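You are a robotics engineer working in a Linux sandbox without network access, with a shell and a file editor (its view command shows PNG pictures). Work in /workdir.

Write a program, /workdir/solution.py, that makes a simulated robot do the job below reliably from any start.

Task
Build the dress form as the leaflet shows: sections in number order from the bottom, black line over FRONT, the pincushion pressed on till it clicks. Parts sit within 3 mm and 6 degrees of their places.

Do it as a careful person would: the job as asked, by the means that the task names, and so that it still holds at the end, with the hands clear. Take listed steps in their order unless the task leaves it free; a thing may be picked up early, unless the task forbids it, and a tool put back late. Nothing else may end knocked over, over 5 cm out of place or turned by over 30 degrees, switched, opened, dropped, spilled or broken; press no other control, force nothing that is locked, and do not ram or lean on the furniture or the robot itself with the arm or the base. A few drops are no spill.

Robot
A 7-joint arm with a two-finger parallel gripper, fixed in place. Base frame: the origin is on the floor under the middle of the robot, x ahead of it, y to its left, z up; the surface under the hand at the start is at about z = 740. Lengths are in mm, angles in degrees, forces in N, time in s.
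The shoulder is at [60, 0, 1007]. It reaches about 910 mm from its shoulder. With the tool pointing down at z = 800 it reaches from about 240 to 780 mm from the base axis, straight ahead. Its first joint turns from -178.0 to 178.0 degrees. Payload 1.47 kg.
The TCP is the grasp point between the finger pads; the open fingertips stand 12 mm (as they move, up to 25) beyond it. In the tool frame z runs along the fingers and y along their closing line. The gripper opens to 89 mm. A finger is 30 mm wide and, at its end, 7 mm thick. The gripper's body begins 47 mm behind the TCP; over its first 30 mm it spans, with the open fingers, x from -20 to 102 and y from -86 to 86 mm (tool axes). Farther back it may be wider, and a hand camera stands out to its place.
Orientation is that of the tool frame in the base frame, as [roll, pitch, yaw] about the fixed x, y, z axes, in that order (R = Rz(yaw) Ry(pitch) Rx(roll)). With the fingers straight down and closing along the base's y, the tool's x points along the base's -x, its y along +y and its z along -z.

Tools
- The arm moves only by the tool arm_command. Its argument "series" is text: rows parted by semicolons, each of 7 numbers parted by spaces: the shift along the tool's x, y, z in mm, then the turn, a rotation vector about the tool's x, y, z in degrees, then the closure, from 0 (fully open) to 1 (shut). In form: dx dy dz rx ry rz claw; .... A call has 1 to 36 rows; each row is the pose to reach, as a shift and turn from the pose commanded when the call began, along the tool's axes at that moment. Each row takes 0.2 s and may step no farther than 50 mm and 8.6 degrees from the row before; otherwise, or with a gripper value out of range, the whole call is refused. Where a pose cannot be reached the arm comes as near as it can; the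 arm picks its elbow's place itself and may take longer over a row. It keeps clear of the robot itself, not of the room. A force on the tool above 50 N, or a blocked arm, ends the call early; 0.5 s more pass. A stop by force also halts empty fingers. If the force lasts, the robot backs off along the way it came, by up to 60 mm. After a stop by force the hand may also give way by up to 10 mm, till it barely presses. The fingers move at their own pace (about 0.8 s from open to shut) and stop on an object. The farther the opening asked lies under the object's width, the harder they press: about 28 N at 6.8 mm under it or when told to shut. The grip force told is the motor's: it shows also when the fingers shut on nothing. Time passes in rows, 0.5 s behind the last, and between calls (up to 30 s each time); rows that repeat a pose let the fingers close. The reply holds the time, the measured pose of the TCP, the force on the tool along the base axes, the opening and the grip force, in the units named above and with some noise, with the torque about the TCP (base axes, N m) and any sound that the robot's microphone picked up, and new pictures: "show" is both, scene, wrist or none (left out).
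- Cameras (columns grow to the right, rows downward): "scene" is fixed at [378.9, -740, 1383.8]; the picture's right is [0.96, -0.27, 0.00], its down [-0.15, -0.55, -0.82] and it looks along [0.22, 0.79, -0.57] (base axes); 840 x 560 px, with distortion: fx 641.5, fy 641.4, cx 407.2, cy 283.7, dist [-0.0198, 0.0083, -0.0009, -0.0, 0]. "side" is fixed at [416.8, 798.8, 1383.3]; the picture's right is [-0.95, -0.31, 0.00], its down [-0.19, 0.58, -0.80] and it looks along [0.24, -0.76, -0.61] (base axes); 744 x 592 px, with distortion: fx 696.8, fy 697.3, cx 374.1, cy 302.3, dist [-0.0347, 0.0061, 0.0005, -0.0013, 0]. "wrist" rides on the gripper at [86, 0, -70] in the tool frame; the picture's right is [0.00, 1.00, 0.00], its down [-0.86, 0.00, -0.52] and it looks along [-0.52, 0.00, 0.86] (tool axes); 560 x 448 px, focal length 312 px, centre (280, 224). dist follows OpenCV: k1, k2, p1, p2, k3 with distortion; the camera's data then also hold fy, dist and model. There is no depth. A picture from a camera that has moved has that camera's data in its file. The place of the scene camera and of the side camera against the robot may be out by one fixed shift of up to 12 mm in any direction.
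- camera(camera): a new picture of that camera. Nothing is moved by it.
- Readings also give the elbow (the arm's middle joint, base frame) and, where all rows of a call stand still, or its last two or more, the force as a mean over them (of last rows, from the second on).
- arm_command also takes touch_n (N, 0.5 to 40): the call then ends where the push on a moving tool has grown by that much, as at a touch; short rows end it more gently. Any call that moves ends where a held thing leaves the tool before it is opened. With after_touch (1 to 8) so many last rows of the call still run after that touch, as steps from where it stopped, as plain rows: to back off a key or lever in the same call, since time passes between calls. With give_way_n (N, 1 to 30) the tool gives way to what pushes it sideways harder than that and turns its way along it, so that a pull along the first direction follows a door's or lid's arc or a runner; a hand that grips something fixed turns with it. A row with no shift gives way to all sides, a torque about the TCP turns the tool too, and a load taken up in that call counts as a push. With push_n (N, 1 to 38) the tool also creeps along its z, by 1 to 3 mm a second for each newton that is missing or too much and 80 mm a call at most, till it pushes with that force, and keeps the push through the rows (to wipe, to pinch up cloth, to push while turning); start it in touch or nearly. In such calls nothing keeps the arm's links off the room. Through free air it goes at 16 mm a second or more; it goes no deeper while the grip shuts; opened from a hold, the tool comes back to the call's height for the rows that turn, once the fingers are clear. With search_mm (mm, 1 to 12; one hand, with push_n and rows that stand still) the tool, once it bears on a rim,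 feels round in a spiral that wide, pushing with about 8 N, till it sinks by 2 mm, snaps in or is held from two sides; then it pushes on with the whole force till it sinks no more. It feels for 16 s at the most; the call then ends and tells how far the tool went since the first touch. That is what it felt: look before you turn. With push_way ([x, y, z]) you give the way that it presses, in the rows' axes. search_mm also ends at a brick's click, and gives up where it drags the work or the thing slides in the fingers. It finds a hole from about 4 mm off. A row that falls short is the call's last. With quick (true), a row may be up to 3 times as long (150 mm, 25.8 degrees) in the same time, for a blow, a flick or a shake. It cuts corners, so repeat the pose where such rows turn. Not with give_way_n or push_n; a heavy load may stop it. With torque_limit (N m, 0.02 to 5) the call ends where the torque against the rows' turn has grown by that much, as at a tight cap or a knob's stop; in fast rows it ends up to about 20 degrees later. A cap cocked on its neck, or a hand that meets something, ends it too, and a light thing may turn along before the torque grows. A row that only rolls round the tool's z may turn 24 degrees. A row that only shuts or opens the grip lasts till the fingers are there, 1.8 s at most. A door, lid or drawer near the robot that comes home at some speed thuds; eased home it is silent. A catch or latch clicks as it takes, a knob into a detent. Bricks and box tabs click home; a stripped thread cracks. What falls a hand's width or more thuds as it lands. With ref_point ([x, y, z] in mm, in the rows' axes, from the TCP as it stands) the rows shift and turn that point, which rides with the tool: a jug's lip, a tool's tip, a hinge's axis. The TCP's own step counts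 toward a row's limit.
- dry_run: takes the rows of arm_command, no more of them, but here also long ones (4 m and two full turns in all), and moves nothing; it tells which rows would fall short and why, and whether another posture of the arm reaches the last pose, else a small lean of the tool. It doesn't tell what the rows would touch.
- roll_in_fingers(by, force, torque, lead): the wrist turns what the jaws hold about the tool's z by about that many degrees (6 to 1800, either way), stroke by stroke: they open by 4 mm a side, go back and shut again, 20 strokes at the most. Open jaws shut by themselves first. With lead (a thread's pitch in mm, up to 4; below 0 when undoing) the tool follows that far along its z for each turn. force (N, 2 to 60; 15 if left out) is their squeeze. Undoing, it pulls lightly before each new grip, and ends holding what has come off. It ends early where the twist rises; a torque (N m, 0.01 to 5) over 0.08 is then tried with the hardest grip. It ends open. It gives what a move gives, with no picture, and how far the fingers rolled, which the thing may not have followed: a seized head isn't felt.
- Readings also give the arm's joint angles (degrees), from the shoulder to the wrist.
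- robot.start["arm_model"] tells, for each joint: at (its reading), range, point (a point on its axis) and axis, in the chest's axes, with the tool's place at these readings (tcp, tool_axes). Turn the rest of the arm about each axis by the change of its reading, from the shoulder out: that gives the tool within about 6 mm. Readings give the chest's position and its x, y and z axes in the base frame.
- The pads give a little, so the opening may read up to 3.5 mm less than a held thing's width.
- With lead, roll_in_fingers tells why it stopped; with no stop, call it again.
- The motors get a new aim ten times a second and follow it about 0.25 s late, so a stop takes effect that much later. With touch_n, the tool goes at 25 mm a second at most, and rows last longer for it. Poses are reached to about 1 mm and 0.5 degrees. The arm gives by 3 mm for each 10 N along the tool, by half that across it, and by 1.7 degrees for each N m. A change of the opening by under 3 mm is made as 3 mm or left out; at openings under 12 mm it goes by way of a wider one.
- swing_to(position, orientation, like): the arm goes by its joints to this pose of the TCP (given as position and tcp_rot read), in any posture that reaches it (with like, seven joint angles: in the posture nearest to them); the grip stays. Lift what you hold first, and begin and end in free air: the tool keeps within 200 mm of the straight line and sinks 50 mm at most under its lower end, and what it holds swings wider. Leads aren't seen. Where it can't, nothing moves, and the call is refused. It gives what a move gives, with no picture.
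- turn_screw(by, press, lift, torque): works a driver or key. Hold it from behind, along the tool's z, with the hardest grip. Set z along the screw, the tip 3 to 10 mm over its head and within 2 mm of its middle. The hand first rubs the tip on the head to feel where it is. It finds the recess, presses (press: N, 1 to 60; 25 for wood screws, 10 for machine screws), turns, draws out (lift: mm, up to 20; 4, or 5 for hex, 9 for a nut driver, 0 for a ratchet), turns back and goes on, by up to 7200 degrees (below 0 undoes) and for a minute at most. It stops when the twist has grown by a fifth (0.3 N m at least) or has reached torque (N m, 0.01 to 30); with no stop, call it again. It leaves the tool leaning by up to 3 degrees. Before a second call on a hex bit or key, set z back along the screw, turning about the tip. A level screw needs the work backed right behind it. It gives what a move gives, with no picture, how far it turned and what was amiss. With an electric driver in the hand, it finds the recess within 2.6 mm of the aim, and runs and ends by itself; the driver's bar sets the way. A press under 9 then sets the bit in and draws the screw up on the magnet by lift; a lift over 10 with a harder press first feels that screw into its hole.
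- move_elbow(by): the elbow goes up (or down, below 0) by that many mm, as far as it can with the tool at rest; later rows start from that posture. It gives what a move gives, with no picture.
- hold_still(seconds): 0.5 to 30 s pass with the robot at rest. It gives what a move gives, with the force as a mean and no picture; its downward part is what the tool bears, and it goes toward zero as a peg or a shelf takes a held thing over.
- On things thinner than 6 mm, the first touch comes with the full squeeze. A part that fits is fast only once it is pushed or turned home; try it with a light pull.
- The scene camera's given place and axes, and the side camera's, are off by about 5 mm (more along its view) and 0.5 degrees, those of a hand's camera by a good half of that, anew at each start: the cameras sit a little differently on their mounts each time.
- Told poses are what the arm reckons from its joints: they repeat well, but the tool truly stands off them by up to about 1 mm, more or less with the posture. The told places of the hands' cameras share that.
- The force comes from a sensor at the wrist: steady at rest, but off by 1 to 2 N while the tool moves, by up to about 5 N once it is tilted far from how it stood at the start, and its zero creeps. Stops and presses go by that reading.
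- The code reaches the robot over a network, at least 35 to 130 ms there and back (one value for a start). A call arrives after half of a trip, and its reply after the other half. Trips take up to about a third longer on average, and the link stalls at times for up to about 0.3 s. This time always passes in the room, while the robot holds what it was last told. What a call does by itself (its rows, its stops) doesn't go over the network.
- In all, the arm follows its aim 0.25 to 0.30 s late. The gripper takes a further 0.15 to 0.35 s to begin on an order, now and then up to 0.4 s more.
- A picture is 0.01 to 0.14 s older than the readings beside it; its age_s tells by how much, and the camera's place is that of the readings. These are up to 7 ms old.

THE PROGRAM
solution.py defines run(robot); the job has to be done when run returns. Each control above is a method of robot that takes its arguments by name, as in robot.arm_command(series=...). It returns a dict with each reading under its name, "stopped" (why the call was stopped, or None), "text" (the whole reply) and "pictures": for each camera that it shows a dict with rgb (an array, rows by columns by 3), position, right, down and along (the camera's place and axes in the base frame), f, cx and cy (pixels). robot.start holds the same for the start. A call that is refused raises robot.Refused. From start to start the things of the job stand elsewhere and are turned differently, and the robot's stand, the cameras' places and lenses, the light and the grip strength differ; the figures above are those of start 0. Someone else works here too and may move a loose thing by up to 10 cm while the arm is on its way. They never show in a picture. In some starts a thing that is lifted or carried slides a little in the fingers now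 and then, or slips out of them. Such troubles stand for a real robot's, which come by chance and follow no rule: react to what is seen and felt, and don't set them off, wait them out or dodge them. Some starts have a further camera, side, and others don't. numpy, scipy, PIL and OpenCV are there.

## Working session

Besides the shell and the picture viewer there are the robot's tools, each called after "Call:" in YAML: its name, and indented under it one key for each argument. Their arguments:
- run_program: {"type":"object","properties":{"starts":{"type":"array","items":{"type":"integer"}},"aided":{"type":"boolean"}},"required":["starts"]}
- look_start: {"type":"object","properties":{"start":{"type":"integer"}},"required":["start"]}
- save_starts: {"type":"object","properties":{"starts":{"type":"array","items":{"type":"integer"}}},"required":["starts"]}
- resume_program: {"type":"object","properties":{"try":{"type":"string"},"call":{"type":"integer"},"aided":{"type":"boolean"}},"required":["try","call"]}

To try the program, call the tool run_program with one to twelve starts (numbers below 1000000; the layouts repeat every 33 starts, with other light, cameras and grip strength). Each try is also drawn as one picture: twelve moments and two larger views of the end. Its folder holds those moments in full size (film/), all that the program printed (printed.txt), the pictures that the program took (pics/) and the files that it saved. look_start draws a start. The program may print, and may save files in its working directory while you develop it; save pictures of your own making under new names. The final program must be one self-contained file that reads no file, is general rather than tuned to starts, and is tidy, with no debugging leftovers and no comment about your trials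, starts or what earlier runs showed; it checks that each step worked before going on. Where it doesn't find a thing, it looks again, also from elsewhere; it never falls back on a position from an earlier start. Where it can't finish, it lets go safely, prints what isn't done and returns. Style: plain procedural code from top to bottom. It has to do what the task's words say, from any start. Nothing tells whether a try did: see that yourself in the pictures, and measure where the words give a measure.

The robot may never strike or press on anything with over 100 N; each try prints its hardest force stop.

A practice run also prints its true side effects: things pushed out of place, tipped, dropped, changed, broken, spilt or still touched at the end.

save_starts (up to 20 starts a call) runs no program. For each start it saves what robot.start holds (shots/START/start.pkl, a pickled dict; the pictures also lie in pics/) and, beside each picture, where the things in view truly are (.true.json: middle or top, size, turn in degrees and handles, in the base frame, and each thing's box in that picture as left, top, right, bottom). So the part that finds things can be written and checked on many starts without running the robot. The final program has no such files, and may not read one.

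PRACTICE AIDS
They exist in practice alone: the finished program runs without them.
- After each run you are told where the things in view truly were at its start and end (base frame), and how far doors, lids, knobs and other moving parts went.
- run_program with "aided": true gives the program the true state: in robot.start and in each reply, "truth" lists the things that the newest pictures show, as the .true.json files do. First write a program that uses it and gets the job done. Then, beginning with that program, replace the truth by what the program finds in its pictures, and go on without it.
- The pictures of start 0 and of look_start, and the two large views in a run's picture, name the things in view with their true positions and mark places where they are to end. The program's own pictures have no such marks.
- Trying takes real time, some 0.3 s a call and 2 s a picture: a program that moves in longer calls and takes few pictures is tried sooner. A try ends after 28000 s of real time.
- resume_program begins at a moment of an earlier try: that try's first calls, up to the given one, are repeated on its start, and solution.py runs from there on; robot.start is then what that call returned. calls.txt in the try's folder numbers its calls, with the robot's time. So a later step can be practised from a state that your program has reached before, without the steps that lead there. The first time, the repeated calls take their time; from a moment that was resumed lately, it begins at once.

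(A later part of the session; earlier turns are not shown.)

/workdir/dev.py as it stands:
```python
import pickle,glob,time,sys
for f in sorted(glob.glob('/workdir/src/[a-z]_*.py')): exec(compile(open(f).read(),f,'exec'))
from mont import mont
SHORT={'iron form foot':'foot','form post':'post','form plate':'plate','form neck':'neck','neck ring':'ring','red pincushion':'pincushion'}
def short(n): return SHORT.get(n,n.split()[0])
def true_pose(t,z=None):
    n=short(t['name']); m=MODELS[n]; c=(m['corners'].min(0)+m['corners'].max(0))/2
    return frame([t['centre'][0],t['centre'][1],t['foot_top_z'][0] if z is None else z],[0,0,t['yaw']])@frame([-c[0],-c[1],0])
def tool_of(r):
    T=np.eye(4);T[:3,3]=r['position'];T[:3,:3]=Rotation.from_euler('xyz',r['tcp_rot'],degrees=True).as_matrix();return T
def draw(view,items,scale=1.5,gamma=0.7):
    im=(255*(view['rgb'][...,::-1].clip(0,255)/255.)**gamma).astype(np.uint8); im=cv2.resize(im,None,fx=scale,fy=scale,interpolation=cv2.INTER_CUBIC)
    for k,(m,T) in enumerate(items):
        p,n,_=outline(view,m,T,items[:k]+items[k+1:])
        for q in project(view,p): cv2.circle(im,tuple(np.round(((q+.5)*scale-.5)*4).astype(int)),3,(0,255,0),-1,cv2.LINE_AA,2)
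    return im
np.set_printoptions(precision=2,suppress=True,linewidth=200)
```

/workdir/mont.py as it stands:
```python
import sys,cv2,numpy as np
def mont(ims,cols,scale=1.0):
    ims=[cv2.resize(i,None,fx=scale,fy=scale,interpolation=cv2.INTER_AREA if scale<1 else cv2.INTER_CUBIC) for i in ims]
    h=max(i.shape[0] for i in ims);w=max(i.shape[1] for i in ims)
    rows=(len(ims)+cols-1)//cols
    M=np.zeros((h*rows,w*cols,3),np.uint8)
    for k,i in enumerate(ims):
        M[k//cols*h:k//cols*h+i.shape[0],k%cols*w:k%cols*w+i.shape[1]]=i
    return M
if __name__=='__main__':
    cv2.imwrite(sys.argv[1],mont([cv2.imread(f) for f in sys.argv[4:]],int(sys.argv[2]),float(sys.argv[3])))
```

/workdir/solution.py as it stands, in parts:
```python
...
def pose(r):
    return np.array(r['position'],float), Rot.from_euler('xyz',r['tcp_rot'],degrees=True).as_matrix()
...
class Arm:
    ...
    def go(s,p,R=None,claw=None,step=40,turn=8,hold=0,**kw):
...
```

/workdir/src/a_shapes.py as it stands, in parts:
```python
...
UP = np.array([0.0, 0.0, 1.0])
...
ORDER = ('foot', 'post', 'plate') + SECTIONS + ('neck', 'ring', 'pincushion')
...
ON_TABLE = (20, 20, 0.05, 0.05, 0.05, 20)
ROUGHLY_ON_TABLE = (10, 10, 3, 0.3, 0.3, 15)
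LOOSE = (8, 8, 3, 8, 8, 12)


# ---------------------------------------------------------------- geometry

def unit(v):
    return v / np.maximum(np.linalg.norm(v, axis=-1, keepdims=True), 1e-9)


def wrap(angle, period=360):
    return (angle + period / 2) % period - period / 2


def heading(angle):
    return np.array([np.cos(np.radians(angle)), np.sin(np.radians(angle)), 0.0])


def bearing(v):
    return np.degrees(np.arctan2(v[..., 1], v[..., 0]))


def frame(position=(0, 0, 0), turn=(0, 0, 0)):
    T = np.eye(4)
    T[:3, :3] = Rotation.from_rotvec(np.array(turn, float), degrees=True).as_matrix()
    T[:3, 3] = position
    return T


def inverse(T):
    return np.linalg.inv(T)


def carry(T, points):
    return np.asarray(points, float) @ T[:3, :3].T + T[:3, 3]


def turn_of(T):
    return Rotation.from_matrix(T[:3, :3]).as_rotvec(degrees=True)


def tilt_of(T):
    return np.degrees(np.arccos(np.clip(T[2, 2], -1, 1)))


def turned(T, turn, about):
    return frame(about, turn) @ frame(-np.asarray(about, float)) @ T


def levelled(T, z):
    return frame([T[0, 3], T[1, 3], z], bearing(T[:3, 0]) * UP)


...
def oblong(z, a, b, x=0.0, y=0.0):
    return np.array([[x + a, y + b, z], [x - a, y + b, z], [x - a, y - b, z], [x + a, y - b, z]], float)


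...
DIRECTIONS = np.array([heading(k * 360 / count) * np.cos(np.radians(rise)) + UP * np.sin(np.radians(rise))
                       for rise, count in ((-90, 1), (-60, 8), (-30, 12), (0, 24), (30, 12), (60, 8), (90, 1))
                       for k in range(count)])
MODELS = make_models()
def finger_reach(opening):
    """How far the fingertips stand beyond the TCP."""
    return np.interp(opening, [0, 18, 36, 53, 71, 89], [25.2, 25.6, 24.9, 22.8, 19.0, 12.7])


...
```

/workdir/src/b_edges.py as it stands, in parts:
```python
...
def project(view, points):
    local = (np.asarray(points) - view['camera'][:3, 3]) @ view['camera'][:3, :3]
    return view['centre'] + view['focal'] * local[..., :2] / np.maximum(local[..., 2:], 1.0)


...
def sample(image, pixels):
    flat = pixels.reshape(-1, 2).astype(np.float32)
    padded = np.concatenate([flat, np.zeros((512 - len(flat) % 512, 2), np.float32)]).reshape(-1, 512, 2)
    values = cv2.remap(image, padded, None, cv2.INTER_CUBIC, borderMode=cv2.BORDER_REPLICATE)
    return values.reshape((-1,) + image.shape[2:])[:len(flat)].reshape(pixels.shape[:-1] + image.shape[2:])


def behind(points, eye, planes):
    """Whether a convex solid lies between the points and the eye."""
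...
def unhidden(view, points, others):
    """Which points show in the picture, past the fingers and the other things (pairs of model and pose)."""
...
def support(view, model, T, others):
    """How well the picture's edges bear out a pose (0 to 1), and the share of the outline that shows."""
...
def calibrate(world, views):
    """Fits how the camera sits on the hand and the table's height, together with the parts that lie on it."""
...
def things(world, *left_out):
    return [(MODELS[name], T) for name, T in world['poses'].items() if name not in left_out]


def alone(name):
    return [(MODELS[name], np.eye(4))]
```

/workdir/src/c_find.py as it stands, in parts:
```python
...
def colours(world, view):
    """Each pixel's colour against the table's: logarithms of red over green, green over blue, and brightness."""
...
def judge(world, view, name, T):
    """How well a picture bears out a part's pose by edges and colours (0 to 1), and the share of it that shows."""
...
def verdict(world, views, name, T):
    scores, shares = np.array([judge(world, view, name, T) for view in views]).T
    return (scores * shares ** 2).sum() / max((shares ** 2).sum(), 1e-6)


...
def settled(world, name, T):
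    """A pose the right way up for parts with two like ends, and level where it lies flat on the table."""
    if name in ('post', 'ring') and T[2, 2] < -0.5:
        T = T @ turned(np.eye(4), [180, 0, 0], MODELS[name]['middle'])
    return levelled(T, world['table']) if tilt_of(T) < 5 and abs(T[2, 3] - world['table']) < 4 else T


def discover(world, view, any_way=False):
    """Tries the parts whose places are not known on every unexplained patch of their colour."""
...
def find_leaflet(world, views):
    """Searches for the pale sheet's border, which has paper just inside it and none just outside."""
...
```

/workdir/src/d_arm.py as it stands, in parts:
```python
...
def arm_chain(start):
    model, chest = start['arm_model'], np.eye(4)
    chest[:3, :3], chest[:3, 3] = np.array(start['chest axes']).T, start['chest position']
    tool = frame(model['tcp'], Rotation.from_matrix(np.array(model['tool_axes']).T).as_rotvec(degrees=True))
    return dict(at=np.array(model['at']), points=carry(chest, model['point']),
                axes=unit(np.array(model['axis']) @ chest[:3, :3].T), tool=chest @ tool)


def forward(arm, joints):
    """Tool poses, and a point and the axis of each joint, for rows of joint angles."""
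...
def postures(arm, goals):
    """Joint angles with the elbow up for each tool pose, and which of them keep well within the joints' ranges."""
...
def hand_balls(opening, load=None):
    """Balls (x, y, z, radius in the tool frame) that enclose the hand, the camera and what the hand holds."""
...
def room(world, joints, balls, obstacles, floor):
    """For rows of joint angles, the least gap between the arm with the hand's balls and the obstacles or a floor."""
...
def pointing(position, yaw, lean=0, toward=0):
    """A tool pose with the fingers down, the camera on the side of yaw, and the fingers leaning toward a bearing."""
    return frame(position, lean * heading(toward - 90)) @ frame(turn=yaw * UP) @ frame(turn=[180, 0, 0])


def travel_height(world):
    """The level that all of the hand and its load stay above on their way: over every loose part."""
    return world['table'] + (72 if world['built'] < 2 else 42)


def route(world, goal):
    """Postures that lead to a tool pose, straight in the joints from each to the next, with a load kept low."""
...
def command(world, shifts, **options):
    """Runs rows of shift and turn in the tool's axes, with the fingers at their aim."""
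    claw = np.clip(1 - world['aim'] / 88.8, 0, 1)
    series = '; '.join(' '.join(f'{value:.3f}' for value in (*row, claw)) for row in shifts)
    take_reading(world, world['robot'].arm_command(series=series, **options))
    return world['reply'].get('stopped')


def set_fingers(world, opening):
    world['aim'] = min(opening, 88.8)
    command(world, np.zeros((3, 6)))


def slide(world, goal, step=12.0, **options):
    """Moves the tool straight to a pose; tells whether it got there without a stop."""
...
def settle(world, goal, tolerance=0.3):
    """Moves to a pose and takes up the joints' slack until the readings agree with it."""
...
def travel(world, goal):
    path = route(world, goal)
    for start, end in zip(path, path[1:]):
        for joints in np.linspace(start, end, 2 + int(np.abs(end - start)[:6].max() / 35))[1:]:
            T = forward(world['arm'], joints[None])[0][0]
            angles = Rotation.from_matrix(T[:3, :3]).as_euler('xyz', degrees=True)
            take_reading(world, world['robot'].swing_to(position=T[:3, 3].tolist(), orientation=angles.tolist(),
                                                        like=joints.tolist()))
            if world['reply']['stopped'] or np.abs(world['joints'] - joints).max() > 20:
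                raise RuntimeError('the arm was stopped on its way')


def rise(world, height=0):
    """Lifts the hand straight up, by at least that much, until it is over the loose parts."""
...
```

```bash
cd /workdir/src && cat > e_look.py <<'E'


# ---------------------------------------------------------------- looking

def forget(world, name):
    world['last_seen'] = world['poses'].pop(name)[:3, 3]


def loose_parts(world):
    return [name for name in ORDER[world['built']:] if name in world['poses'] and name not in world['load'][:1]]


def missing_parts(world):
    return [name for name in ORDER if name not in world['poses']]


def feasible(world, goals, gap=22):
    """Which tool poses the arm can travel to."""
    joints, fine = postures(world['arm'], goals)
    balls = hand_balls(world['opening'], world['load'])
    return fine & (room(world, joints, balls, things(world, *world['load'][:1]), travel_height(world)) > gap)


def look_at(world, point, sides, slants=(50, 38, 25), distances=(220, 290)):
    """A picture of a point from the first of these bearings and slants that gives a clear sight, or None."""
    eye, goals = world['eye'], []
    for side in sides:
        for slant in slants:
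            for distance in distances:
                T = pointing([0, 0, 0], side, slant - 23, side + 180)
                goals.append(frame(point - carry(T, eye + distance * np.array([-0.39, 0, 0.92]))) @ T)
    blocking = [(model, T) for model, T in things(world, *world['load'][:1])
                if np.linalg.norm(carry(T, model['middle']) - point) > model['radius'] + 10]
    for goal in np.array(goals)[feasible(world, goals)]:
        ends = np.array([point, carry(goal, eye)])
        if not any(behind(*np.split(carry(inverse(T), ends), 2)[:1], carry(inverse(T), ends[1]),
                          np.c_[DIRECTIONS, -model['extent'] - 8])[0] for model, T in blocking):
            travel(world, goal)
            return look(world)
    return None


def review(world, view):
    """Forgets loose parts that are plainly no longer where they were, and looks for the missing ones."""
    for name in loose_parts(world):
        T = world['poses'][name]
        sight = view['camera'][:3, 3] - T[:3, 3]
        if unit(sight)[2] > 0.5 and np.linalg.norm(sight) < 480:
            score, share = judge(world, view, name, T)
            if share > 0.7 and score < 0.4:
                T = fit([view], alone(name), T, things(world, name), ON_TABLE)
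                better = judge(world, view, name, T)[0]
                if better > 0.5:
                    world['poses'][name] = T
                elif max(score, better) < 0.22:
                    print(f'The {name} is not where it was.')
                    forget(world, name)
    discover(world, view, len(missing_parts(world)) < 5 and world['calibrated'])


def survey_poses(world):
    rows = ((430, 245, 12, (32, 0, -32)), (550, 260, 25, (-36, -12, 12, 36)), (620, 280, 35, (27, 9, -9, -27)))
    return [pointing(world['arm']['points'][0] * [1, 1, 0] + reach * heading(way) + (world['table'] + height) * UP,
                     way, lean, way) for reach, height, lean, ways in rows for way in ways]


def face_the_label(world, views):
    """Turns the foot's pose so that its front is the side with the pale label."""
    T, brightness = world['poses']['foot'], []
    for side in (-1, 1):
        points = carry(T, np.r_[oblong(12.4, 16, 5, y=side * 27.6), oblong(12.4, 6, 5, y=side * 27.6)])
        block = [(MODELS['foot'], T @ frame(-UP))]
        brightness.append(np.median(np.concatenate(
            [sample(colours(world, view), project(view, points[unhidden(view, points, block)])).sum(1) for view in views])))
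    if brightness[1] > brightness[0]:
        world['poses']['foot'] = T @ frame(turn=180 * UP)


def survey(world):
    """Looks over the whole table, finds the leaflet and the parts, and calibrates the camera on them."""
    views = []
    for goal in survey_poses(world):
        travel(world, goal)
        views.append(look(world))
    find_leaflet(world, views[-4:])
    for view in views:
        discover(world, view)
    if 'foot' not in world['poses']:
        raise RuntimeError('the foot is not to be seen')
    place = carry(world['poses']['foot'], MODELS['foot']['middle'])
    outward = bearing(place)
    for side, slant in ((-130, 23), (-45, 42), (0, 0), (45, 42), (130, 23)):
        view = look_at(world, place, [outward + side], [slant], (230, 280))
        views += [view] if view else []
    face_the_label(world, views)
    calibrate(world, views)
    world['calibrated'], world['built'] = True, 1
    for name in loose_parts(world):
        if verdict(world, views, name, world['poses'][name]) < 0.35:
            forget(world, name)


def search(world):
    """Looks for missing parts: round the place where one was last seen, then all over the table, from two sides."""
    near = np.append(world['last_seen'][:2], world['table'])
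    places = [near] + [np.array([x, y, world['table']]) for x in (380, 560, 740) for y in (-400, -200, 0, 200, 380)]
    places.sort(key=lambda place: np.linalg.norm(place - near))
    for sides in ((0, 60, -60, 120, -120), (90, -90, 140, -140, 40)):
        for place in places:
            if not missing_parts(world):
                return
            view = look_at(world, place, bearing(place) + np.array(sides), (10, -8, 25), (330, 400))
            if view:
                review(world, view)


def line_darkness(world, views, name, T):
    """Round a part's wall: how much darker each column is than its neighbours, and how well it was seen."""
    wall = MODELS[name]['wall']
    wall = np.stack([(np.roll(wall, 1, 1) + wall) / 2, wall], 2).reshape(len(wall), -1, 3)
    normals = unit(np.cross(np.roll(wall, -1, 1)[1:] - np.roll(wall, 1, 1)[1:], wall[1:] - wall[:-1])) @ T[:3, :3].T
    points = carry(T, np.concatenate([wall[:-1] * (1 - share) + wall[1:] * share for share in (0.35, 0.5, 0.65)]))
    darkness, seen = 0, 0
    for view in views:
        sight = view['camera'][:3, 3] - points
        weight = ((unit(sight) * np.tile(normals, (3, 1, 1))).sum(2) - 0.2).clip(0)
        weight *= (view['focal'] / np.linalg.norm(sight, axis=2)) ** 2 / len(points)
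        weight *= unhidden(view, points.reshape(-1, 3), things(world, name)).reshape(weight.shape)
        weight = np.min([np.roll(weight, k, 1) for k in (-4, 0, 4)], 0)
        light = np.log(sample(view['tone'], project(view, points))[..., 0].clip(0) + 6)
        darkness += (weight * (np.minimum(np.roll(light, 4, 1), np.roll(light, -4, 1)) - light)).sum(0)
        seen += weight.sum(0)
    return darkness / (seen + 0.05), seen


def find_front(world, views, name):
    """Turns a part's pose to where its black line is; tells whether the pictures leave no doubt about that."""
    T = world['poses'][name]
    darkness, seen = line_darkness(world, views, name, T)
    if name == 'neck':
        sure, turn = darkness.max() > 0.3, darkness.argmax() * 360 / len(seen) + 90
    else:
        back, front = [(darkness[k - 2:k + 3].max() - 0.3).clip(None, 0.3) * seen[k] for k in (32, 96)]
        sure, turn = abs(front - back) > 0.08, 180 * (back > front)
    if sure:
        T = T @ turned(np.eye(4), turn * UP, MODELS[name]['middle'])
        world['poses'][name] = fit(views, alone(name), T, things(world, name), ON_TABLE, (3, 2, 2))
    return sure


def refit(world, views, name):
    """Measures a loose part anew; raises if the newest picture does not show it there."""
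    review(world, views[-1])
    if name not in world['poses']:
        raise RuntimeError(f'the {name} has been moved')
    T = world['poses'][name]
    views = [view for view in views[:-1] if judge(world, view, name, T)[0] > 0.3] + views[-1:]
    free = fit(views, alone(name), T, things(world, name), LOOSE)
    T = settled(world, name, free)
    world['poses'][name] = T if T is free else levelled(fit(views, alone(name), T, things(world, name), ON_TABLE), world['table'])
    return views


def inspect(world, name):
    """Looks at a part from its sides; gives the pictures and whether its front is certain."""
    lined = MODELS[name]['period'] == 360
    front, views = bearing(-world['poses'][name][:3, 1]), []
    for side in (0, 180, 90, -90):
        T = world['poses'][name]
        view = look_at(world, carry(T, MODELS[name]['middle']), front + side + np.array([0, 25, -25]))
        if view:
            views = refit(world, views + [view], name)
            if tilt_of(world['poses'][name]) > 25:
                if len(views) > 1:
                    break
            elif not lined or find_front(world, views, name):
                return views, True
    return views, not lined
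E
cat > f_hand.py <<'E'


# ---------------------------------------------------------------- picking up and putting down

def grasps(name, T, leans):
    """Ways to take a part between the pads: the tool's pose, the part's width there, and a cost."""
    model, found = MODELS[name], []
    lowest = carry(T, model['corners'])[:, 2].min() + 2
    middle = UP * (48 if name == 'post' else 14 if name == 'pincushion' else model['wall'][..., 2].max() / 2)
    count = 12 if model['period'] == 0 or (name == 'neck' and tilt_of(T) > 25) else 2
    for axis in [heading(90 + k * 180 / count) for k in range(count)] + [UP]:
        span = model['corners'] @ axis
        width, across = np.ptp(span), T[:3, :3] @ axis
        if width > 78 or abs(across[2]) > 0.45 or (name in ('post', 'neck') and axis[2]):
            continue
        centre = carry(T, middle + axis * (span.max() - width / 2 - middle @ axis))
        for y in (across, -across):
            for lean in leans:
                z = frame(turn=lean * y)[:3, :3] @ unit(y * y[2] - UP)
                x = np.cross(y, z)
                shifts = np.array([0, 4, -4, 8, -8, 11, -11])
                spare = centre[2] - lowest - 15 * abs(x[2]) - shifts * x[2] - (width / 2 + 7) * abs(y[2])
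                depths = np.minimum(spare / -z[2], 16)
                holds = np.minimum(np.minimum(depths, 15 - np.abs(shifts)), 6) - 0.05 * np.abs(shifts)
                k = holds.argmax()
                if holds[k] > 1:
                    tool = np.eye(4)
                    tool[:3] = np.c_[x, y, z, centre - shifts[k] * x + (depths[k] - finger_reach(width)) * z]
                    endwise = model['period'] >= 180 and abs(axis[0]) > 0.9
                    found.append((tool, width, abs(lean) + 25 * endwise - 3 * holds[k]))
    return found


def above(world, tool, opening):
    """The pose straight over another, with the hand clear of the loose parts."""
    balls = hand_balls(opening)
    lowest = (carry(tool, balls[:, :3])[:, 2] - balls[:, 3]).min()
    return frame(max(45, travel_height(world) + 8 - lowest) * UP) @ tool


def posture_cost(joints):
    return (70 - joints[:, 3]).clip(0) + (np.abs(joints[:, 6]) - 110).clip(0) / 5


def clear_grasps(world, name, candidates, margin=0):
    """Those grasps that the arm can reach and has room for, best first, each with the opening to come down with."""
    found, obstacles = [], things(world, name)
    if candidates:
        goals = [(tool, above(world, tool, width + 16)) for tool, width, _ in candidates]
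        joints, fine = postures(world['arm'], goals)
        for i in np.flatnonzero(fine.reshape(-1, 2).all(1)):
            tool, width, cost = candidates[i]
            way = np.linspace(joints[2 * i], joints[2 * i + 1], 4)
            if room(world, way, hand_balls(0)[-4:], obstacles, world['table']).min() < margin:
                continue
            for extra in (16, 9):
                opening = min(88.8, width + extra)
                gap = room(world, way, hand_balls(opening), obstacles, world['table'] - 6).min()
                if gap > 1.5:
                    cost += posture_cost(way).max() + 2 * max(0, 5 - gap) + 16 - extra
                    found.append(dict(tool=tool, width=width, opening=opening, cost=cost))
                    break
    return sorted(found, key=lambda grasp: grasp['cost'])


def pick(world, name, grasp, views):
    """Takes a part after a last look from just above it, and lifts it."""
    offset = inverse(grasp['tool']) @ world['poses'][name]
    set_fingers(world, grasp['opening'])
    travel(world, above(world, grasp['tool'], grasp['opening']))
    refit(world, views + [look(world)], name)
    tool = world['poses'][name] @ inverse(offset)
    change = inverse(grasp['tool']) @ tool
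    if np.linalg.norm(change[:3, 3]) > 8 or np.linalg.norm(turn_of(change)) > 12:
        raise RuntimeError(f'the {name} lies otherwise than planned for')
    tool[2, 3] = max(tool[2, 3], grasp['tool'][2, 3] + world['poses'][name][2, 3] - (grasp['tool'] @ offset)[2, 3])
    if not clear_grasps(world, name, [(tool, grasp['width'], 0)]):
        raise RuntimeError(f'there is no room beside the {name}')
    settle(world, above(world, tool, grasp['opening']), 0.6)
    if not slide(world, frame(3 * UP) @ tool, 5, touch_n=6):
        forget(world, name)
        raise RuntimeError(f'the fingers met something on their way down to the {name}')
    settle(world, tool, 0.5)
    set_fingers(world, grasp['width'] - 10)
    if not -6 < world['opening'] - grasp['width'] < 3:
        set_fingers(world, grasp['opening'])
        forget(world, name)
        raise RuntimeError(f'the fingers did not close on the {name} as they should')
    offset = inverse(world['tool']) @ world['poses'][name]
    span = carry(offset, MODELS[name]['corners'])[:, 1]
    world['load'] = (name, frame([0, -(span.min() + span.max()) / 2, 0]) @ offset)
    rise(world, 45)


def measure_load(world, view):
    """Measures how the held part sits in the fingers; gives how far that differs from what was believed."""
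    name, offset = world['load']
    model, tool = MODELS[name], view['tool']
    middle = carry(offset, model['middle'])
    best = (0, None)
    near = [(0, 0, 0), (4, 0, 0), (-4, 0, 0), (0, 4, 0), (0, 0, 8), (0, 0, -8)]
    far = [(x, z, pitch) for x in (-10, 0, 10) for z in (0, 8) for pitch in (-30, -15, 0, 15, 30)]
    for starts in (near, far):
        for x, z, pitch in starts:
            T = tool @ frame([x, 0, z]) @ turned(offset, [0, pitch, 0], middle)
            T = fit([view], alone(name), T, [], IN_HAND, (8, 5, 3, 2, 2), tool[:3, :3])
            score = support(view, model, T, [])[0] * (1.0 if x or z or pitch else 1.05)
            best = max(best, (score, T), key=lambda pair: pair[0])
        if best[0] > 0.45:
            break
    change = inverse(tool) @ best[1] @ inverse(offset)
    log('load', name, best[0], carry(change, middle) - middle, turn_of(change))
    if best[0] < 0.25:
        raise RuntimeError(f'the {name} cannot be made out in the fingers')
    world['load'] = (name, inverse(tool) @ best[1])
    world['poses'][name] = best[1]
    return np.linalg.norm(carry(change, model['corners'] @ offset[:3, :3].T + offset[:3, 3]) - carry(offset, model['corners']), axis=1).max()


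def release(world):
    """Opens the fingers a little and lifts the hand off the part."""
    world['load'] = ()
    set_fingers(world, world['opening'] + 13)
    rise(world, 50)


def free_places(world, name):
    """Bare spots of the table well within reach and off the line to the form, the nearest to the part first."""
    shoulder, foot = world['arm']['points'][0], world['poses']['foot'][:3, 3]
    places = np.mgrid[320:700:20, -420:421:20, 0:1].reshape(3, -1).T + world['table'] * UP
    reach, ahead = np.linalg.norm((places - shoulder)[:, :2], axis=1), unit((foot - shoulder) * [1, 1, 0])
    good = (reach > 340) & (reach < 640) & (np.abs(np.cross(ahead, places - foot)[:, 2]) > 175)
    gap = np.min([np.linalg.norm((places - carry(T, model['middle']))[:, :2], axis=1) - model['radius']
                  for model, T in things(world, name, 'leaflet')], 0) - MODELS[name]['radius']
    good &= gap > 25
    cost = np.linalg.norm(places - world['poses'][name][:3, 3], axis=1) + 6 * (60 - gap).clip(0)
    return places[good][np.argsort(cost[good])]


def put_down(world, spin=0):
    """Sets the held part down upright on a bare spot from which it can be taken to the form later."""
    name = world['load'][0]
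    measure_load(world, look(world))
    offset, T = world['load'][1], world['poses'][name]
    for place in free_places(world, name)[:150:3]:
        for turn in spin + np.array([0, 45, -45, 90, -90, 135, -135, 180]):
            rest = frame(place, (bearing(T[:3, 0]) + bearing(place) - bearing(T[:3, 3]) + turn) * UP)
            tool = rest @ inverse(offset)
            future = dict(world, poses=dict(world['poses'], **{name: rest}))
            if clear_grasps(future, name, [(tool, world['opening'], 0)], 15) and ready_in_time(future, name):
                return lower(world, rest)
    raise RuntimeError(f'there is no place to set the {name} down')


def lower(world, rest):
    """Carries the held part over a pose on the table, lowers it until it touches, and lets go."""
    name = world['load'][0]
    travel(world, frame((travel_height(world) + 10 - world['table']) * UP) @ rest @ inverse(world['load'][1]))
    view = look(world)
    review(world, view)
    measure_load(world, view)
    tool = rest @ inverse(world['load'][1])
    if slide(world, frame(8 * UP) @ tool, 5, touch_n=6):
        slide(world, frame(-6 * UP) @ tool, 1.5, touch_n=3)
    if world['tool'][2, 3] > tool[2, 3] + 5:
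        raise RuntimeError(f'something is in the way under the {name}')
    world['poses'][name] = settled(world, name, world['poses'][name])
    release(world)
    refit(world, [look(world)], name)
E
cat > g_job.py <<'E'


# ---------------------------------------------------------------- building the form

def place_in_form(world, name):
    return world['poses']['foot'] @ frame(sum(MODELS[below]['rise'] for below in ORDER[:ORDER.index(name) + 1]) * UP)


def hover_pose(name, tool):
    """From here the hand camera sees both the held part and the top of the form."""
    return frame((MODELS[name]['lead'] + 42) * UP - 55 * unit(tool[:3, 0] * [1, 1, 0])) @ tool


def mating_turns(world, name, offset):
    """The turns about the form's axis that suit the part and that the arm can make, with their costs."""
    turns = np.arange(0, 360, MODELS[name]['period'] or 30)
    tools = [place_in_form(world, name) @ frame(turn=turn * UP) @ inverse(offset) for turn in turns]
    joints, fine = postures(world['arm'], [(tool, hover_pose(name, tool)) for tool in tools])
    costs = posture_cost(joints).reshape(-1, 2).max(1)
    return sorted((costs[i], turns[i]) for i in np.flatnonzero(fine.reshape(-1, 2).all(1)))


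def direct_grasp(world, name, margin=0):
    """The best upright grasp with which a part can go straight onto the form, or None."""
    T, best = world['poses'][name], None
    candidates = [grasp for grasp in grasps(name, T, [0]) if grasp[2] < 5] if tilt_of(T) < 12 else []
    for grasp in clear_grasps(world, name, candidates, margin)[:4]:
        for cost, _ in mating_turns(world, name, inverse(grasp['tool']) @ T)[:1]:
            if best is None or grasp['cost'] + cost < best['cost']:
                best = dict(grasp, cost=grasp['cost'] + cost)
    return best


def ready_in_time(world, name):
    """Whether a part can be taken from where it lies once everything before it has been built up."""
    earlier = {below: place_in_form(world, below) for below in ORDER[1:ORDER.index(name)]}
    future = dict(world, poses=dict(world['poses'], **earlier), built=ORDER.index(name))
    return direct_grasp(future, name, 20) is not None


def measure_form(world, view):
    """Measures where the form stands, then its top part by itself; gives that part's pose."""
    names, foot = ORDER[:world['built']], world['poses']['foot']
    pieces = [(MODELS[name], inverse(foot) @ world['poses'][name]) for name in names]
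    others = things(world, *names)
    moved = levelled(fit([view], pieces, foot, others, ON_TABLE, (8, 5, 3, 2)), world['table'])
    top = fit([view], alone(names[-1]), moved @ pieces[-1][1], others, ON_FORM, (2, 2, 2))
    score = support(view, MODELS[names[-1]], top, others)[0]
    change = inverse(world['poses'][names[-1]]) @ top
    log('form', names[-1], score, moved[:2, 3] - foot[:2, 3], bearing((inverse(foot) @ moved)[:3, 0]), change[:3, 3], turn_of(change))
    if score < 0.25:
        world['doubt'] = True
        raise RuntimeError('the form is not as it was')
    for name, (_, offset) in zip(names, pieces):
        world['poses'][name] = moved @ offset
    return top


def seat_pose(world, name, top, turn):
    """Where a part belongs: on the top part's axis, and as near to the foot's heading as the joint's play allows."""
    below = MODELS[ORDER[ORDER.index(name) - 1]]
    yaw = bearing(world['poses']['foot'][:3, 0])
    if below['period'] and name != 'ring':
        yaw += 0.5 * wrap(bearing(top[:3, 0]) - yaw, below['period'])
    return frame(carry(top, MODELS[name]['rise'] * UP), (yaw + turn) * UP)


def fit_on(world):
    """Lowers the held part onto the form; where it catches on the rim, lifts it, measures again and retries."""
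    name = world['load'][0]
    lead = MODELS[name]['lead']
    measure_load(world, look(world))
    for nudge in ((0, 0), (0, 0), (1.2, 0), (-1.2, 0), (0, 1.2), (0, -1.2)):
        turns = mating_turns(world, name, world['load'][1])
        if not turns or tilt_of(world['load'][1]) < 160:
            break
        turn = turns[0][1]
        travel(world, hover_pose(name, place_in_form(world, name) @ frame(turn=turn * UP) @ inverse(world['load'][1])))
        view = look(world)
        measure_load(world, view)
        seat = seat_pose(world, name, measure_form(world, view), turn) @ frame([*nudge, 0])
        slide(world, frame((lead + 14) * UP) @ seat @ inverse(world['load'][1]))
        offset = world['load'][1]
        if measure_load(world, look(world)) < 1.2:
            world['load'] = (name, offset)
        tool = seat @ inverse(world['load'][1])
        settle(world, frame((lead + 3) * UP) @ tool)
        slide(world, frame(-4 * UP) @ tool, 1.2, touch_n=3)
        short = world['tool'][2, 3] - tool[2, 3]
        log('mate', name, short, (inverse(tool) @ world['tool'])[:2, 3], world['reply']['force'])
        if short < 2.5 or name == 'pincushion':
            return seat
        slide(world, frame((lead + 42) * UP) @ tool)
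    put_down(world)
    raise RuntimeError(f'the {name} would not go on')


def check_seated(world, name, seat):
    """Looks whether a part that was let go sits in its place."""
    world['poses'][name] = seat
    slide(world, frame(-45 * unit(world['tool'][:3, 0] * [1, 1, 0])) @ world['tool'])
    view = look(world)
    others = things(world, name)
    T = fit([view], alone(name), seat, others, LOOSE)
    score, change = support(view, MODELS[name], T, others)[0], inverse(seat) @ T
    log('seated', name, score, change[:3, 3], turn_of(change))
    if score < 0.25:
        forget(world, name)
        world['doubt'] = True
        raise RuntimeError(f'the {name} did not stay on the form')
    if np.linalg.norm(change[:2, 3]) > 2.5 or change[2, 3] > 3.5 or tilt_of(change) > 7:
        world['poses'][name] = T
        raise RuntimeError(f'the {name} is not seated')
    world['poses'][name] = levelled(fit([view], alone(name), seat, others, ON_FORM, (2, 2)), seat[2, 3])
    world['built'] += 1


def press_home(world):
    """Presses the pincushion down, a little harder each time, until it clicks."""
    for step in range(16):
        command(world, [(0, 0, 1, 0, 0, 0)])
        log('press', world['tool'][:3, 3], world['reply']['force'], world['opening'], world['reply']['text'].split('chest axes')[-1].split('\n')[1:])
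        if 'click' in world['reply']['text'] or world['reply']['force'][2] > 46:
            break


def move_aside(world, name, spin=0):
    """Takes a part in any way that has room and sets it down where it is easy to get at."""
    views, _ = inspect(world, name)
    found = clear_grasps(world, name, grasps(name, world['poses'][name], range(-40, 41, 8)))
    if not found:
        raise RuntimeError(f'the {name} cannot be taken where it lies')
    pick(world, name, found[0], views)
    put_down(world, spin)


def next_step(world):
    if not world['calibrated']:
        return survey(world)
    if missing_parts(world):
        search(world)
    for name in loose_parts(world):
        if not ready_in_time(world, name):
            log('aside', name)
            return move_aside(world, name)
    name = ORDER[world['built']]
    views, sure = inspect(world, name)
    grasp = direct_grasp(world, name)
    if not (sure and grasp):
        return move_aside(world, name, 180)
    pick(world, name, grasp, views)
    seat = fit_on(world)
    if name == 'pincushion':
        press_home(world)
    release(world)
    check_seated(world, name, seat)


def run(robot):
    world = dict(robot=robot, arm=arm_chain(robot.start), poses={}, built=0, load=(), aim=88.8, table=740.0,
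                 mount=np.eye(4), calibrated=False, doubt=False)
    take_reading(world, robot.start)
    world['eye'] = carry(inverse(world['tool']), robot.start['pictures']['wrist']['position'])
    world['last_seen'] = world['tool'][:3, 3]
    for _ in range(60):
        try:
            next_step(world)
        except (RuntimeError, robot.Refused) as trouble:
            print('Trouble:', trouble)
            break
        if world['built'] == len(ORDER):
            break
E
python3 - <<'E'
s=open('a_shapes.py').read()
s=s.replace('''LOOSE = (8, 8, 3, 8, 8, 12)
''','''LOOSE = (8, 8, 3, 8, 8, 12)
IN_HAND = (4, 0.7, 3, 2, 8, 4)
ON_FORM = (1, 1, 0.05, 0.05, 0.05, 2)
''')
open('a_shapes.py','w').write(s)
E
cd /workdir; cat > dbg.py <<'E'


import pickle, traceback, time
_LOG = []
def log(*a):
    def f(x):
        if isinstance(x, (float, np.floating)): return '%.2f' % x
        if isinstance(x, (np.ndarray, list, tuple)) and len(x) and not isinstance(x[0], str): return '[' + ' '.join('%.2f' % v for v in x) + ']'
        return str(x)
    _LOG.append('%d %.0f ' % (_W['calls'], _W['w']['reply']['t']) + ' '.join(f(x) for x in a))
_W = dict(calls=0, looks=[])
_print = print
def print(*a): log('PRINT', *a); _print(*a)
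_take = take_reading
def take_reading(world, reply):
    _W['w'] = world; _W['calls'] += 'pictures' in reply and reply is not world['robot'].start or reply is not world['robot'].start
    extra = [l for l in reply.get('text', '').split('\n') if l.split(':')[0] not in reply and 'as much as was asked' not in l and l.strip()]
    try: _take(world, reply)
    finally:
        if extra: log('TEXT', extra)
_look = look
def look(world):
    v = _look(world); r = world['reply']
    _W['looks'].append(dict(call=_W['calls'], pic={k: x for k, x in r['pictures']['wrist'].items() if k != 'rgb'}, tool=world['tool'], opening=world['opening'], truth=r.get('truth'),
                            world={k: (dict(x) if k == 'poses' else x) for k, x in world.items() if k not in ('robot', 'reply')}))
    return v
_run = run
def run(robot):
    t0 = time.process_time()
    try: _run(robot)
    except Exception: log('CRASH', traceback.format_exc()); _print(traceback.format_exc()[-700:])
    _print('built', _W['w']['built'], 'cpu', round(time.process_time() - t0))
    open('log.txt', 'w').write('\n'.join(_LOG) + '\n'); pickle.dump(_W['looks'], open('looks.pkl', 'wb'))
E
cat > mk.sh <<'E'
cd /workdir; cat src/[a-z]_*.py dbg.py "$@" > solution.py; python3 -c "import ast;ast.parse(open('solution.py').read())"
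E
sh mk.sh; python3 - <<'E'
exec(open('/workdir/dev.py').read())
st=pickle.load(open('shots/13/start.pkl','rb')); w=pickle.load(open('cal.pkl','rb'))['runs/008_start13/log.pkl']
w.update(arm=arm_chain(st),built=1,load=(),aim=88.8); take_reading(w,st); w['poses']['leaflet']=frame([787,-55,740])
t=time.time(); print([n for n in ORDER[1:] if not ready_in_time(w,n)],time.time()-t)
print(feasible(w,survey_poses(w)))
t=time.time(); print(route(w,survey_poses(w)[0]),time.time()-t)
g=direct_grasp(w,'post'); print(g); print(route(w,above(w,g['tool'],g['opening'])))
print([(round(g['cost']),round(g['width']),round(180-tilt_of(g['tool']))) for g in clear_grasps(w,'rib',grasps('rib',w['poses']['rib'],range(-40,41,8)))])
E
```

```text
['waist', 'rib', 'neck', 'ring', 'pincushion'] 0.26975536346435547
[ True  True  True  True  True  True  True  True  True  True  True]
[[  47.4     2.5     1.2   100.1    -0.1    77.3  -131.4 ]
 [  32.02  -16.83    0.    134.73   -0.01   50.1     0.01]] 0.0322265625
{'tool': array([[  0.21,   0.98,   0.  , 630.04],
       [  0.98,  -0.21,   0.  ,  20.95],
       [  0.  ,   0.  ,  -1.  , 797.96],
       [  0.  ,   0.  ,   0.  ,   1.  ]]), 'width': np.float64(20.0), 'opening': np.float64(36.0), 'cost': np.float64(-18.0)}
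[[  47.4     2.5     1.2   100.1    -0.1    77.3  -131.4 ]
 [   2.12   26.68    0.    101.95    0.     51.36  -75.62]]
[(26, 56, 24), (26, 56, 24), (29, 56, 32), (29, 56, 32), (33, 56, 40), (42, 72, 24), (45, 72, 24), (46, 72, 16), (47, 72, 32), (51, 72, 16), (55, 72, 40)]
```

Call:
run_program:
  starts: [13]
  aided: true

```text
start 13: the program ran to its end; ended at 18 s after 11 calls; force stops 0; side effects: none; picture: runs/010_start13/film.png
truly, at the start (base frame, mm): iron form foot middle [497.0, -21.0, 755.0], turned 108.0 degrees; form post middle [630.0, 21.0, 774.0], turned -103.0 degrees; form plate middle [430.0, 222.0, 753.0], turned 87.0 degrees; seat section middle [601.0, -196.0, 751.0], turned -82.0 degrees; hip section middle [624.0, 331.0, 751.0], turned 99.0 degrees; haunch section middle [501.0, -328.0, 751.0], turned -73.0 degrees; belly section middle [617.0, 141.0, 751.0], turned -105.0 degrees; waist section middle [727.0, -148.0, 751.0], turned -15.0 degrees; midriff section middle [507.0, -166.0, 751.0], turned -118.0 degrees; rib section middle [749.0, 285.0, 751.0], turned -104.0 degrees; bust section middle [606.0, -308.0, 751.0], turned -75.0 degrees; chest section middle [524.0, 171.0, 751.0], turned -73.0 degrees; shoulder section middle [713.0, 123.0, 751.0], turned -81.0 degrees; form neck middle [620.0, -99.0, 759.0], turned 6.0 degrees; neck ring middle [611.0, -25.0, 744.0], turned -93.0 degrees; red pincushion middle [738.0, 17.0, 754.0], turned 1.0 degrees
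truly, at the end (base frame, mm): iron form foot middle [497.0, -21.0, 755.0], turned 108.0 degrees; form post middle [630.0, 21.0, 774.0], turned -103.0 degrees; form plate middle [430.0, 222.0, 753.0], turned 87.0 degrees; seat section middle [601.0, -196.0, 751.0], turned -82.0 degrees; hip section middle [624.0, 331.0, 751.0], turned 99.0 degrees; haunch section middle [501.0, -328.0, 751.0], turned -73.0 degrees; belly section middle [617.0, 141.0, 751.0], turned -105.0 degrees; waist section middle [727.0, -148.0, 751.0], turned -15.0 degrees; midriff section middle [507.0, -166.0, 751.0], turned -118.0 degrees; rib section middle [749.0, 285.0, 751.0], turned -104.0 degrees; bust section middle [606.0, -308.0, 751.0], turned -75.0 degrees; chest section middle [524.0, 171.0, 751.0], turned -73.0 degrees; shoulder section middle [713.0, 123.0, 751.0], turned -81.0 degrees; form neck middle [620.0, -99.0, 759.0], turned 6.0 degrees; neck ring middle [611.0, -25.0, 744.0], turned -93.0 degrees; red pincushion middle [738.0, 17.0, 754.0], turned 1.0 degrees
Trouble: the arm was stopped on its way
built 0 cpu 0
```

```bash
cd /workdir; cat runs/010_start13/log.txt; tail -4 runs/010_start13/calls.txt | cut -c1-600
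```

```text
11 18 PRINT Trouble: the arm was stopped on its way
8 12.6 s arm_command
9 14.7 s swing_to
10 16.3 s arm_command
11 17.8 s swing_to
```

```bash
cd /workdir; python3 - <<'E'
s=open('dbg.py').read()
s=s.replace('''_run = run
def run(robot):
    t0 = time.process_time()
''','''_run = run
def run(robot):
    t0 = time.process_time()
    sw = robot.swing_to
    def swing(**k):
        try: r = sw(**k)
        except Exception as e: log('REFUSED', _W['w']['joints'], k['like'], e); raise
        d = np.array(r['joint angles']) - k['like']
        if np.abs(d).max() > 5: log('SWING', _W['w']['joints'], k['like'], d, np.array(r['position']) - k['position'])
        return r
    robot.swing_to = swing
''')
open('dbg.py','w').write(s)
s=open('src/d_arm.py').read()
s=s.replace("> 20:\n                raise RuntimeError('the arm was","> 200:\n                raise RuntimeError('the arm was")
open('src/d_arm.py','w').write(s)
E
cat > x_survey.py <<'E'
_ns = next_step
def next_step(world):
    if world['calibrated']: raise RuntimeError('end')
    _ns(world)
E
sh mk.sh x_survey.py
```

```text
(no output)
```

Call:
run_program:
  starts: [13]
  aided: true

```text
start 13: the program ran to its end; ended at 58 s after 31 calls; force stops 0; side effects: none; picture: runs/011_start13/film.png
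truly, at the start (base frame, mm): iron form foot middle [497.0, -21.0, 755.0], turned 108.0 degrees; form post middle [630.0, 21.0, 774.0], turned -103.0 degrees; form plate middle [430.0, 222.0, 753.0], turned 87.0 degrees; seat section middle [601.0, -196.0, 751.0], turned -82.0 degrees; hip section middle [624.0, 331.0, 751.0], turned 99.0 degrees; haunch section middle [501.0, -328.0, 751.0], turned -73.0 degrees; belly section middle [617.0, 141.0, 751.0], turned -105.0 degrees; waist section middle [727.0, -148.0, 751.0], turned -15.0 degrees; midriff section middle [507.0, -166.0, 751.0], turned -118.0 degrees; rib section middle [749.0, 285.0, 751.0], turned -104.0 degrees; bust section middle [606.0, -308.0, 751.0], turned -75.0 degrees; chest section middle [524.0, 171.0, 751.0], turned -73.0 degrees; shoulder section middle [713.0, 123.0, 751.0], turned -81.0 degrees; form neck middle [620.0, -99.0, 759.0], turned 6.0 degrees; neck ring middle [611.0, -25.0, 744.0], turned -93.0 degrees; red pincushion middle [738.0, 17.0, 754.0], turned 1.0 degrees
truly, at the end (base frame, mm): iron form foot middle [497.0, -21.0, 755.0], turned 108.0 degrees; form post middle [630.0, 21.0, 774.0], turned -103.0 degrees; form plate middle [430.0, 222.0, 753.0], turned 87.0 degrees; seat section middle [601.0, -196.0, 751.0], turned -82.0 degrees; hip section middle [624.0, 331.0, 751.0], turned 99.0 degrees; haunch section middle [501.0, -328.0, 751.0], turned -73.0 degrees; belly section middle [617.0, 141.0, 751.0], turned -105.0 degrees; waist section middle [727.0, -148.0, 751.0], turned -15.0 degrees; midriff section middle [507.0, -166.0, 751.0], turned -118.0 degrees; rib section middle [749.0, 285.0, 751.0], turned -104.0 degrees; bust section middle [606.0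, -308.0, 751.0], turned -75.0 degrees; chest section middle [524.0, 171.0, 751.0], turned -73.0 degrees; shoulder section middle [713.0, 123.0, 751.0], turned -81.0 degrees; form neck middle [620.0, -99.0, 759.0], turned 6.0 degrees; neck ring middle [611.0, -25.0, 744.0], turned -93.0 degrees; red pincushion middle [738.0, 17.0, 754.0], turned 1.0 degrees
Trouble: end
built 1 cpu 10
```

```bash
cd /workdir; cat runs/011_start13/log.txt
```

```text
8 14 SWING [-34.10 -1.70 -1.90 122.60 -0.20 34.30 0.30] [-11.99 -1.78 0.00 122.79 -0.01 33.98 0.01] [-9.31 -0.12 9.00 0.21 0.81 -0.28 -0.91] [-0.38 -1.55 -0.20]
10 18 SWING [-21.10 -1.90 9.10 123.00 0.60 33.70 -0.50] [12.01 -1.78 0.00 122.79 -0.01 33.98 0.01] [-20.21 -0.12 20.00 0.01 1.11 -0.18 -0.61] [0.72 -0.85 -0.00]
12 22 SWING [-8.20 -2.00 20.00 123.00 1.10 33.80 -0.50] [13.91 -1.89 10.00 122.90 0.54 33.89 -0.24] [-15.71 -0.21 15.40 0.10 1.26 -0.09 -0.96] [0.40 -1.05 -0.46]
23 39 SWING [-26.50 6.30 -0.50 115.50 -0.30 23.30 0.30] [-3.09 -1.33 0.00 130.91 -0.00 50.42 129.33] [-6.51 0.03 6.40 -0.01 0.20 0.08 -0.33] [-0.22 -0.05 -0.42]
31 58 PRINT Trouble: end
```

```bash
cd /workdir; python3 - <<'E'
s=open('src/d_arm.py').read()
s=s.replace("np.abs(world['joints'] - joints).max() > 200:","np.linalg.norm(world['tool'][:3, 3] - T[:3, 3]) > 10:")
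open('src/d_arm.py','w').write(s)
s=open('dbg.py').read()
s=s.replace("if np.abs(d).max() > 5: log","if np.linalg.norm(forward(_W['w']['arm'], np.array([k['like']]))[1][0, 3] - r['elbow']) > 25 or abs(d[6]) > 30: log")
open('dbg.py','w').write(s)
E
sh mk.sh
```

```text
(no output)
```

Call:
run_program:
  starts: [13]
  aided: true

```text
start 13: the program ran to its end; ended at 991 s after 679 calls; force stops 0; side effects: none; picture: runs/012_start13/film.png
truly, at the start (base frame, mm): iron form foot middle [497.0, -21.0, 755.0], turned 108.0 degrees; form post middle [630.0, 21.0, 774.0], turned -103.0 degrees; form plate middle [430.0, 222.0, 753.0], turned 87.0 degrees; seat section middle [601.0, -196.0, 751.0], turned -82.0 degrees; hip section middle [624.0, 331.0, 751.0], turned 99.0 degrees; haunch section middle [501.0, -328.0, 751.0], turned -73.0 degrees; belly section middle [617.0, 141.0, 751.0], turned -105.0 degrees; waist section middle [727.0, -148.0, 751.0], turned -15.0 degrees; midriff section middle [507.0, -166.0, 751.0], turned -118.0 degrees; rib section middle [749.0, 285.0, 751.0], turned -104.0 degrees; bust section middle [606.0, -308.0, 751.0], turned -75.0 degrees; chest section middle [524.0, 171.0, 751.0], turned -73.0 degrees; shoulder section middle [713.0, 123.0, 751.0], turned -81.0 degrees; form neck middle [620.0, -99.0, 759.0], turned 6.0 degrees; neck ring middle [611.0, -25.0, 744.0], turned -93.0 degrees; red pincushion middle [738.0, 17.0, 754.0], turned 1.0 degrees
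truly, at the end (base frame, mm): iron form foot middle [497.0, -21.0, 755.0], turned 108.0 degrees; form post middle [498.0, -21.0, 786.0], turned -72.0 degrees; form plate middle [498.0, -22.0, 819.0], turned -72.0 degrees; seat section middle [496.0, -22.0, 837.0], turned 108.0 degrees; hip section middle [496.0, -22.0, 854.0], turned 108.0 degrees; haunch section middle [496.0, -23.0, 871.0], turned 108.0 degrees; belly section middle [497.0, -22.0, 888.0], turned 109.0 degrees; waist section middle [499.0, -21.0, 905.0], turned 108.0 degrees; midriff section middle [500.0, -21.0, 922.0], turned 108.0 degrees; rib section middle [503.0, -20.0, 939.0], turned 109.0 degrees; bust section middle [502.0, -20.0, 956.0], turned 109.0 degrees; chest section middle [501.0, -21.0, 973.0], turned 110.0 degrees; shoulder section middle [499.0, -22.0, 990.0], turned 110.0 degrees; form neck middle [498.0, -22.0, 1014.0], turned 111.0 degrees; neck ring middle [498.0, -23.0, 1020.0], turned 167.0 degrees; red pincushion middle [499.0, -22.0, 1038.0], turned -88.0 degrees
built 16 cpu 36
```

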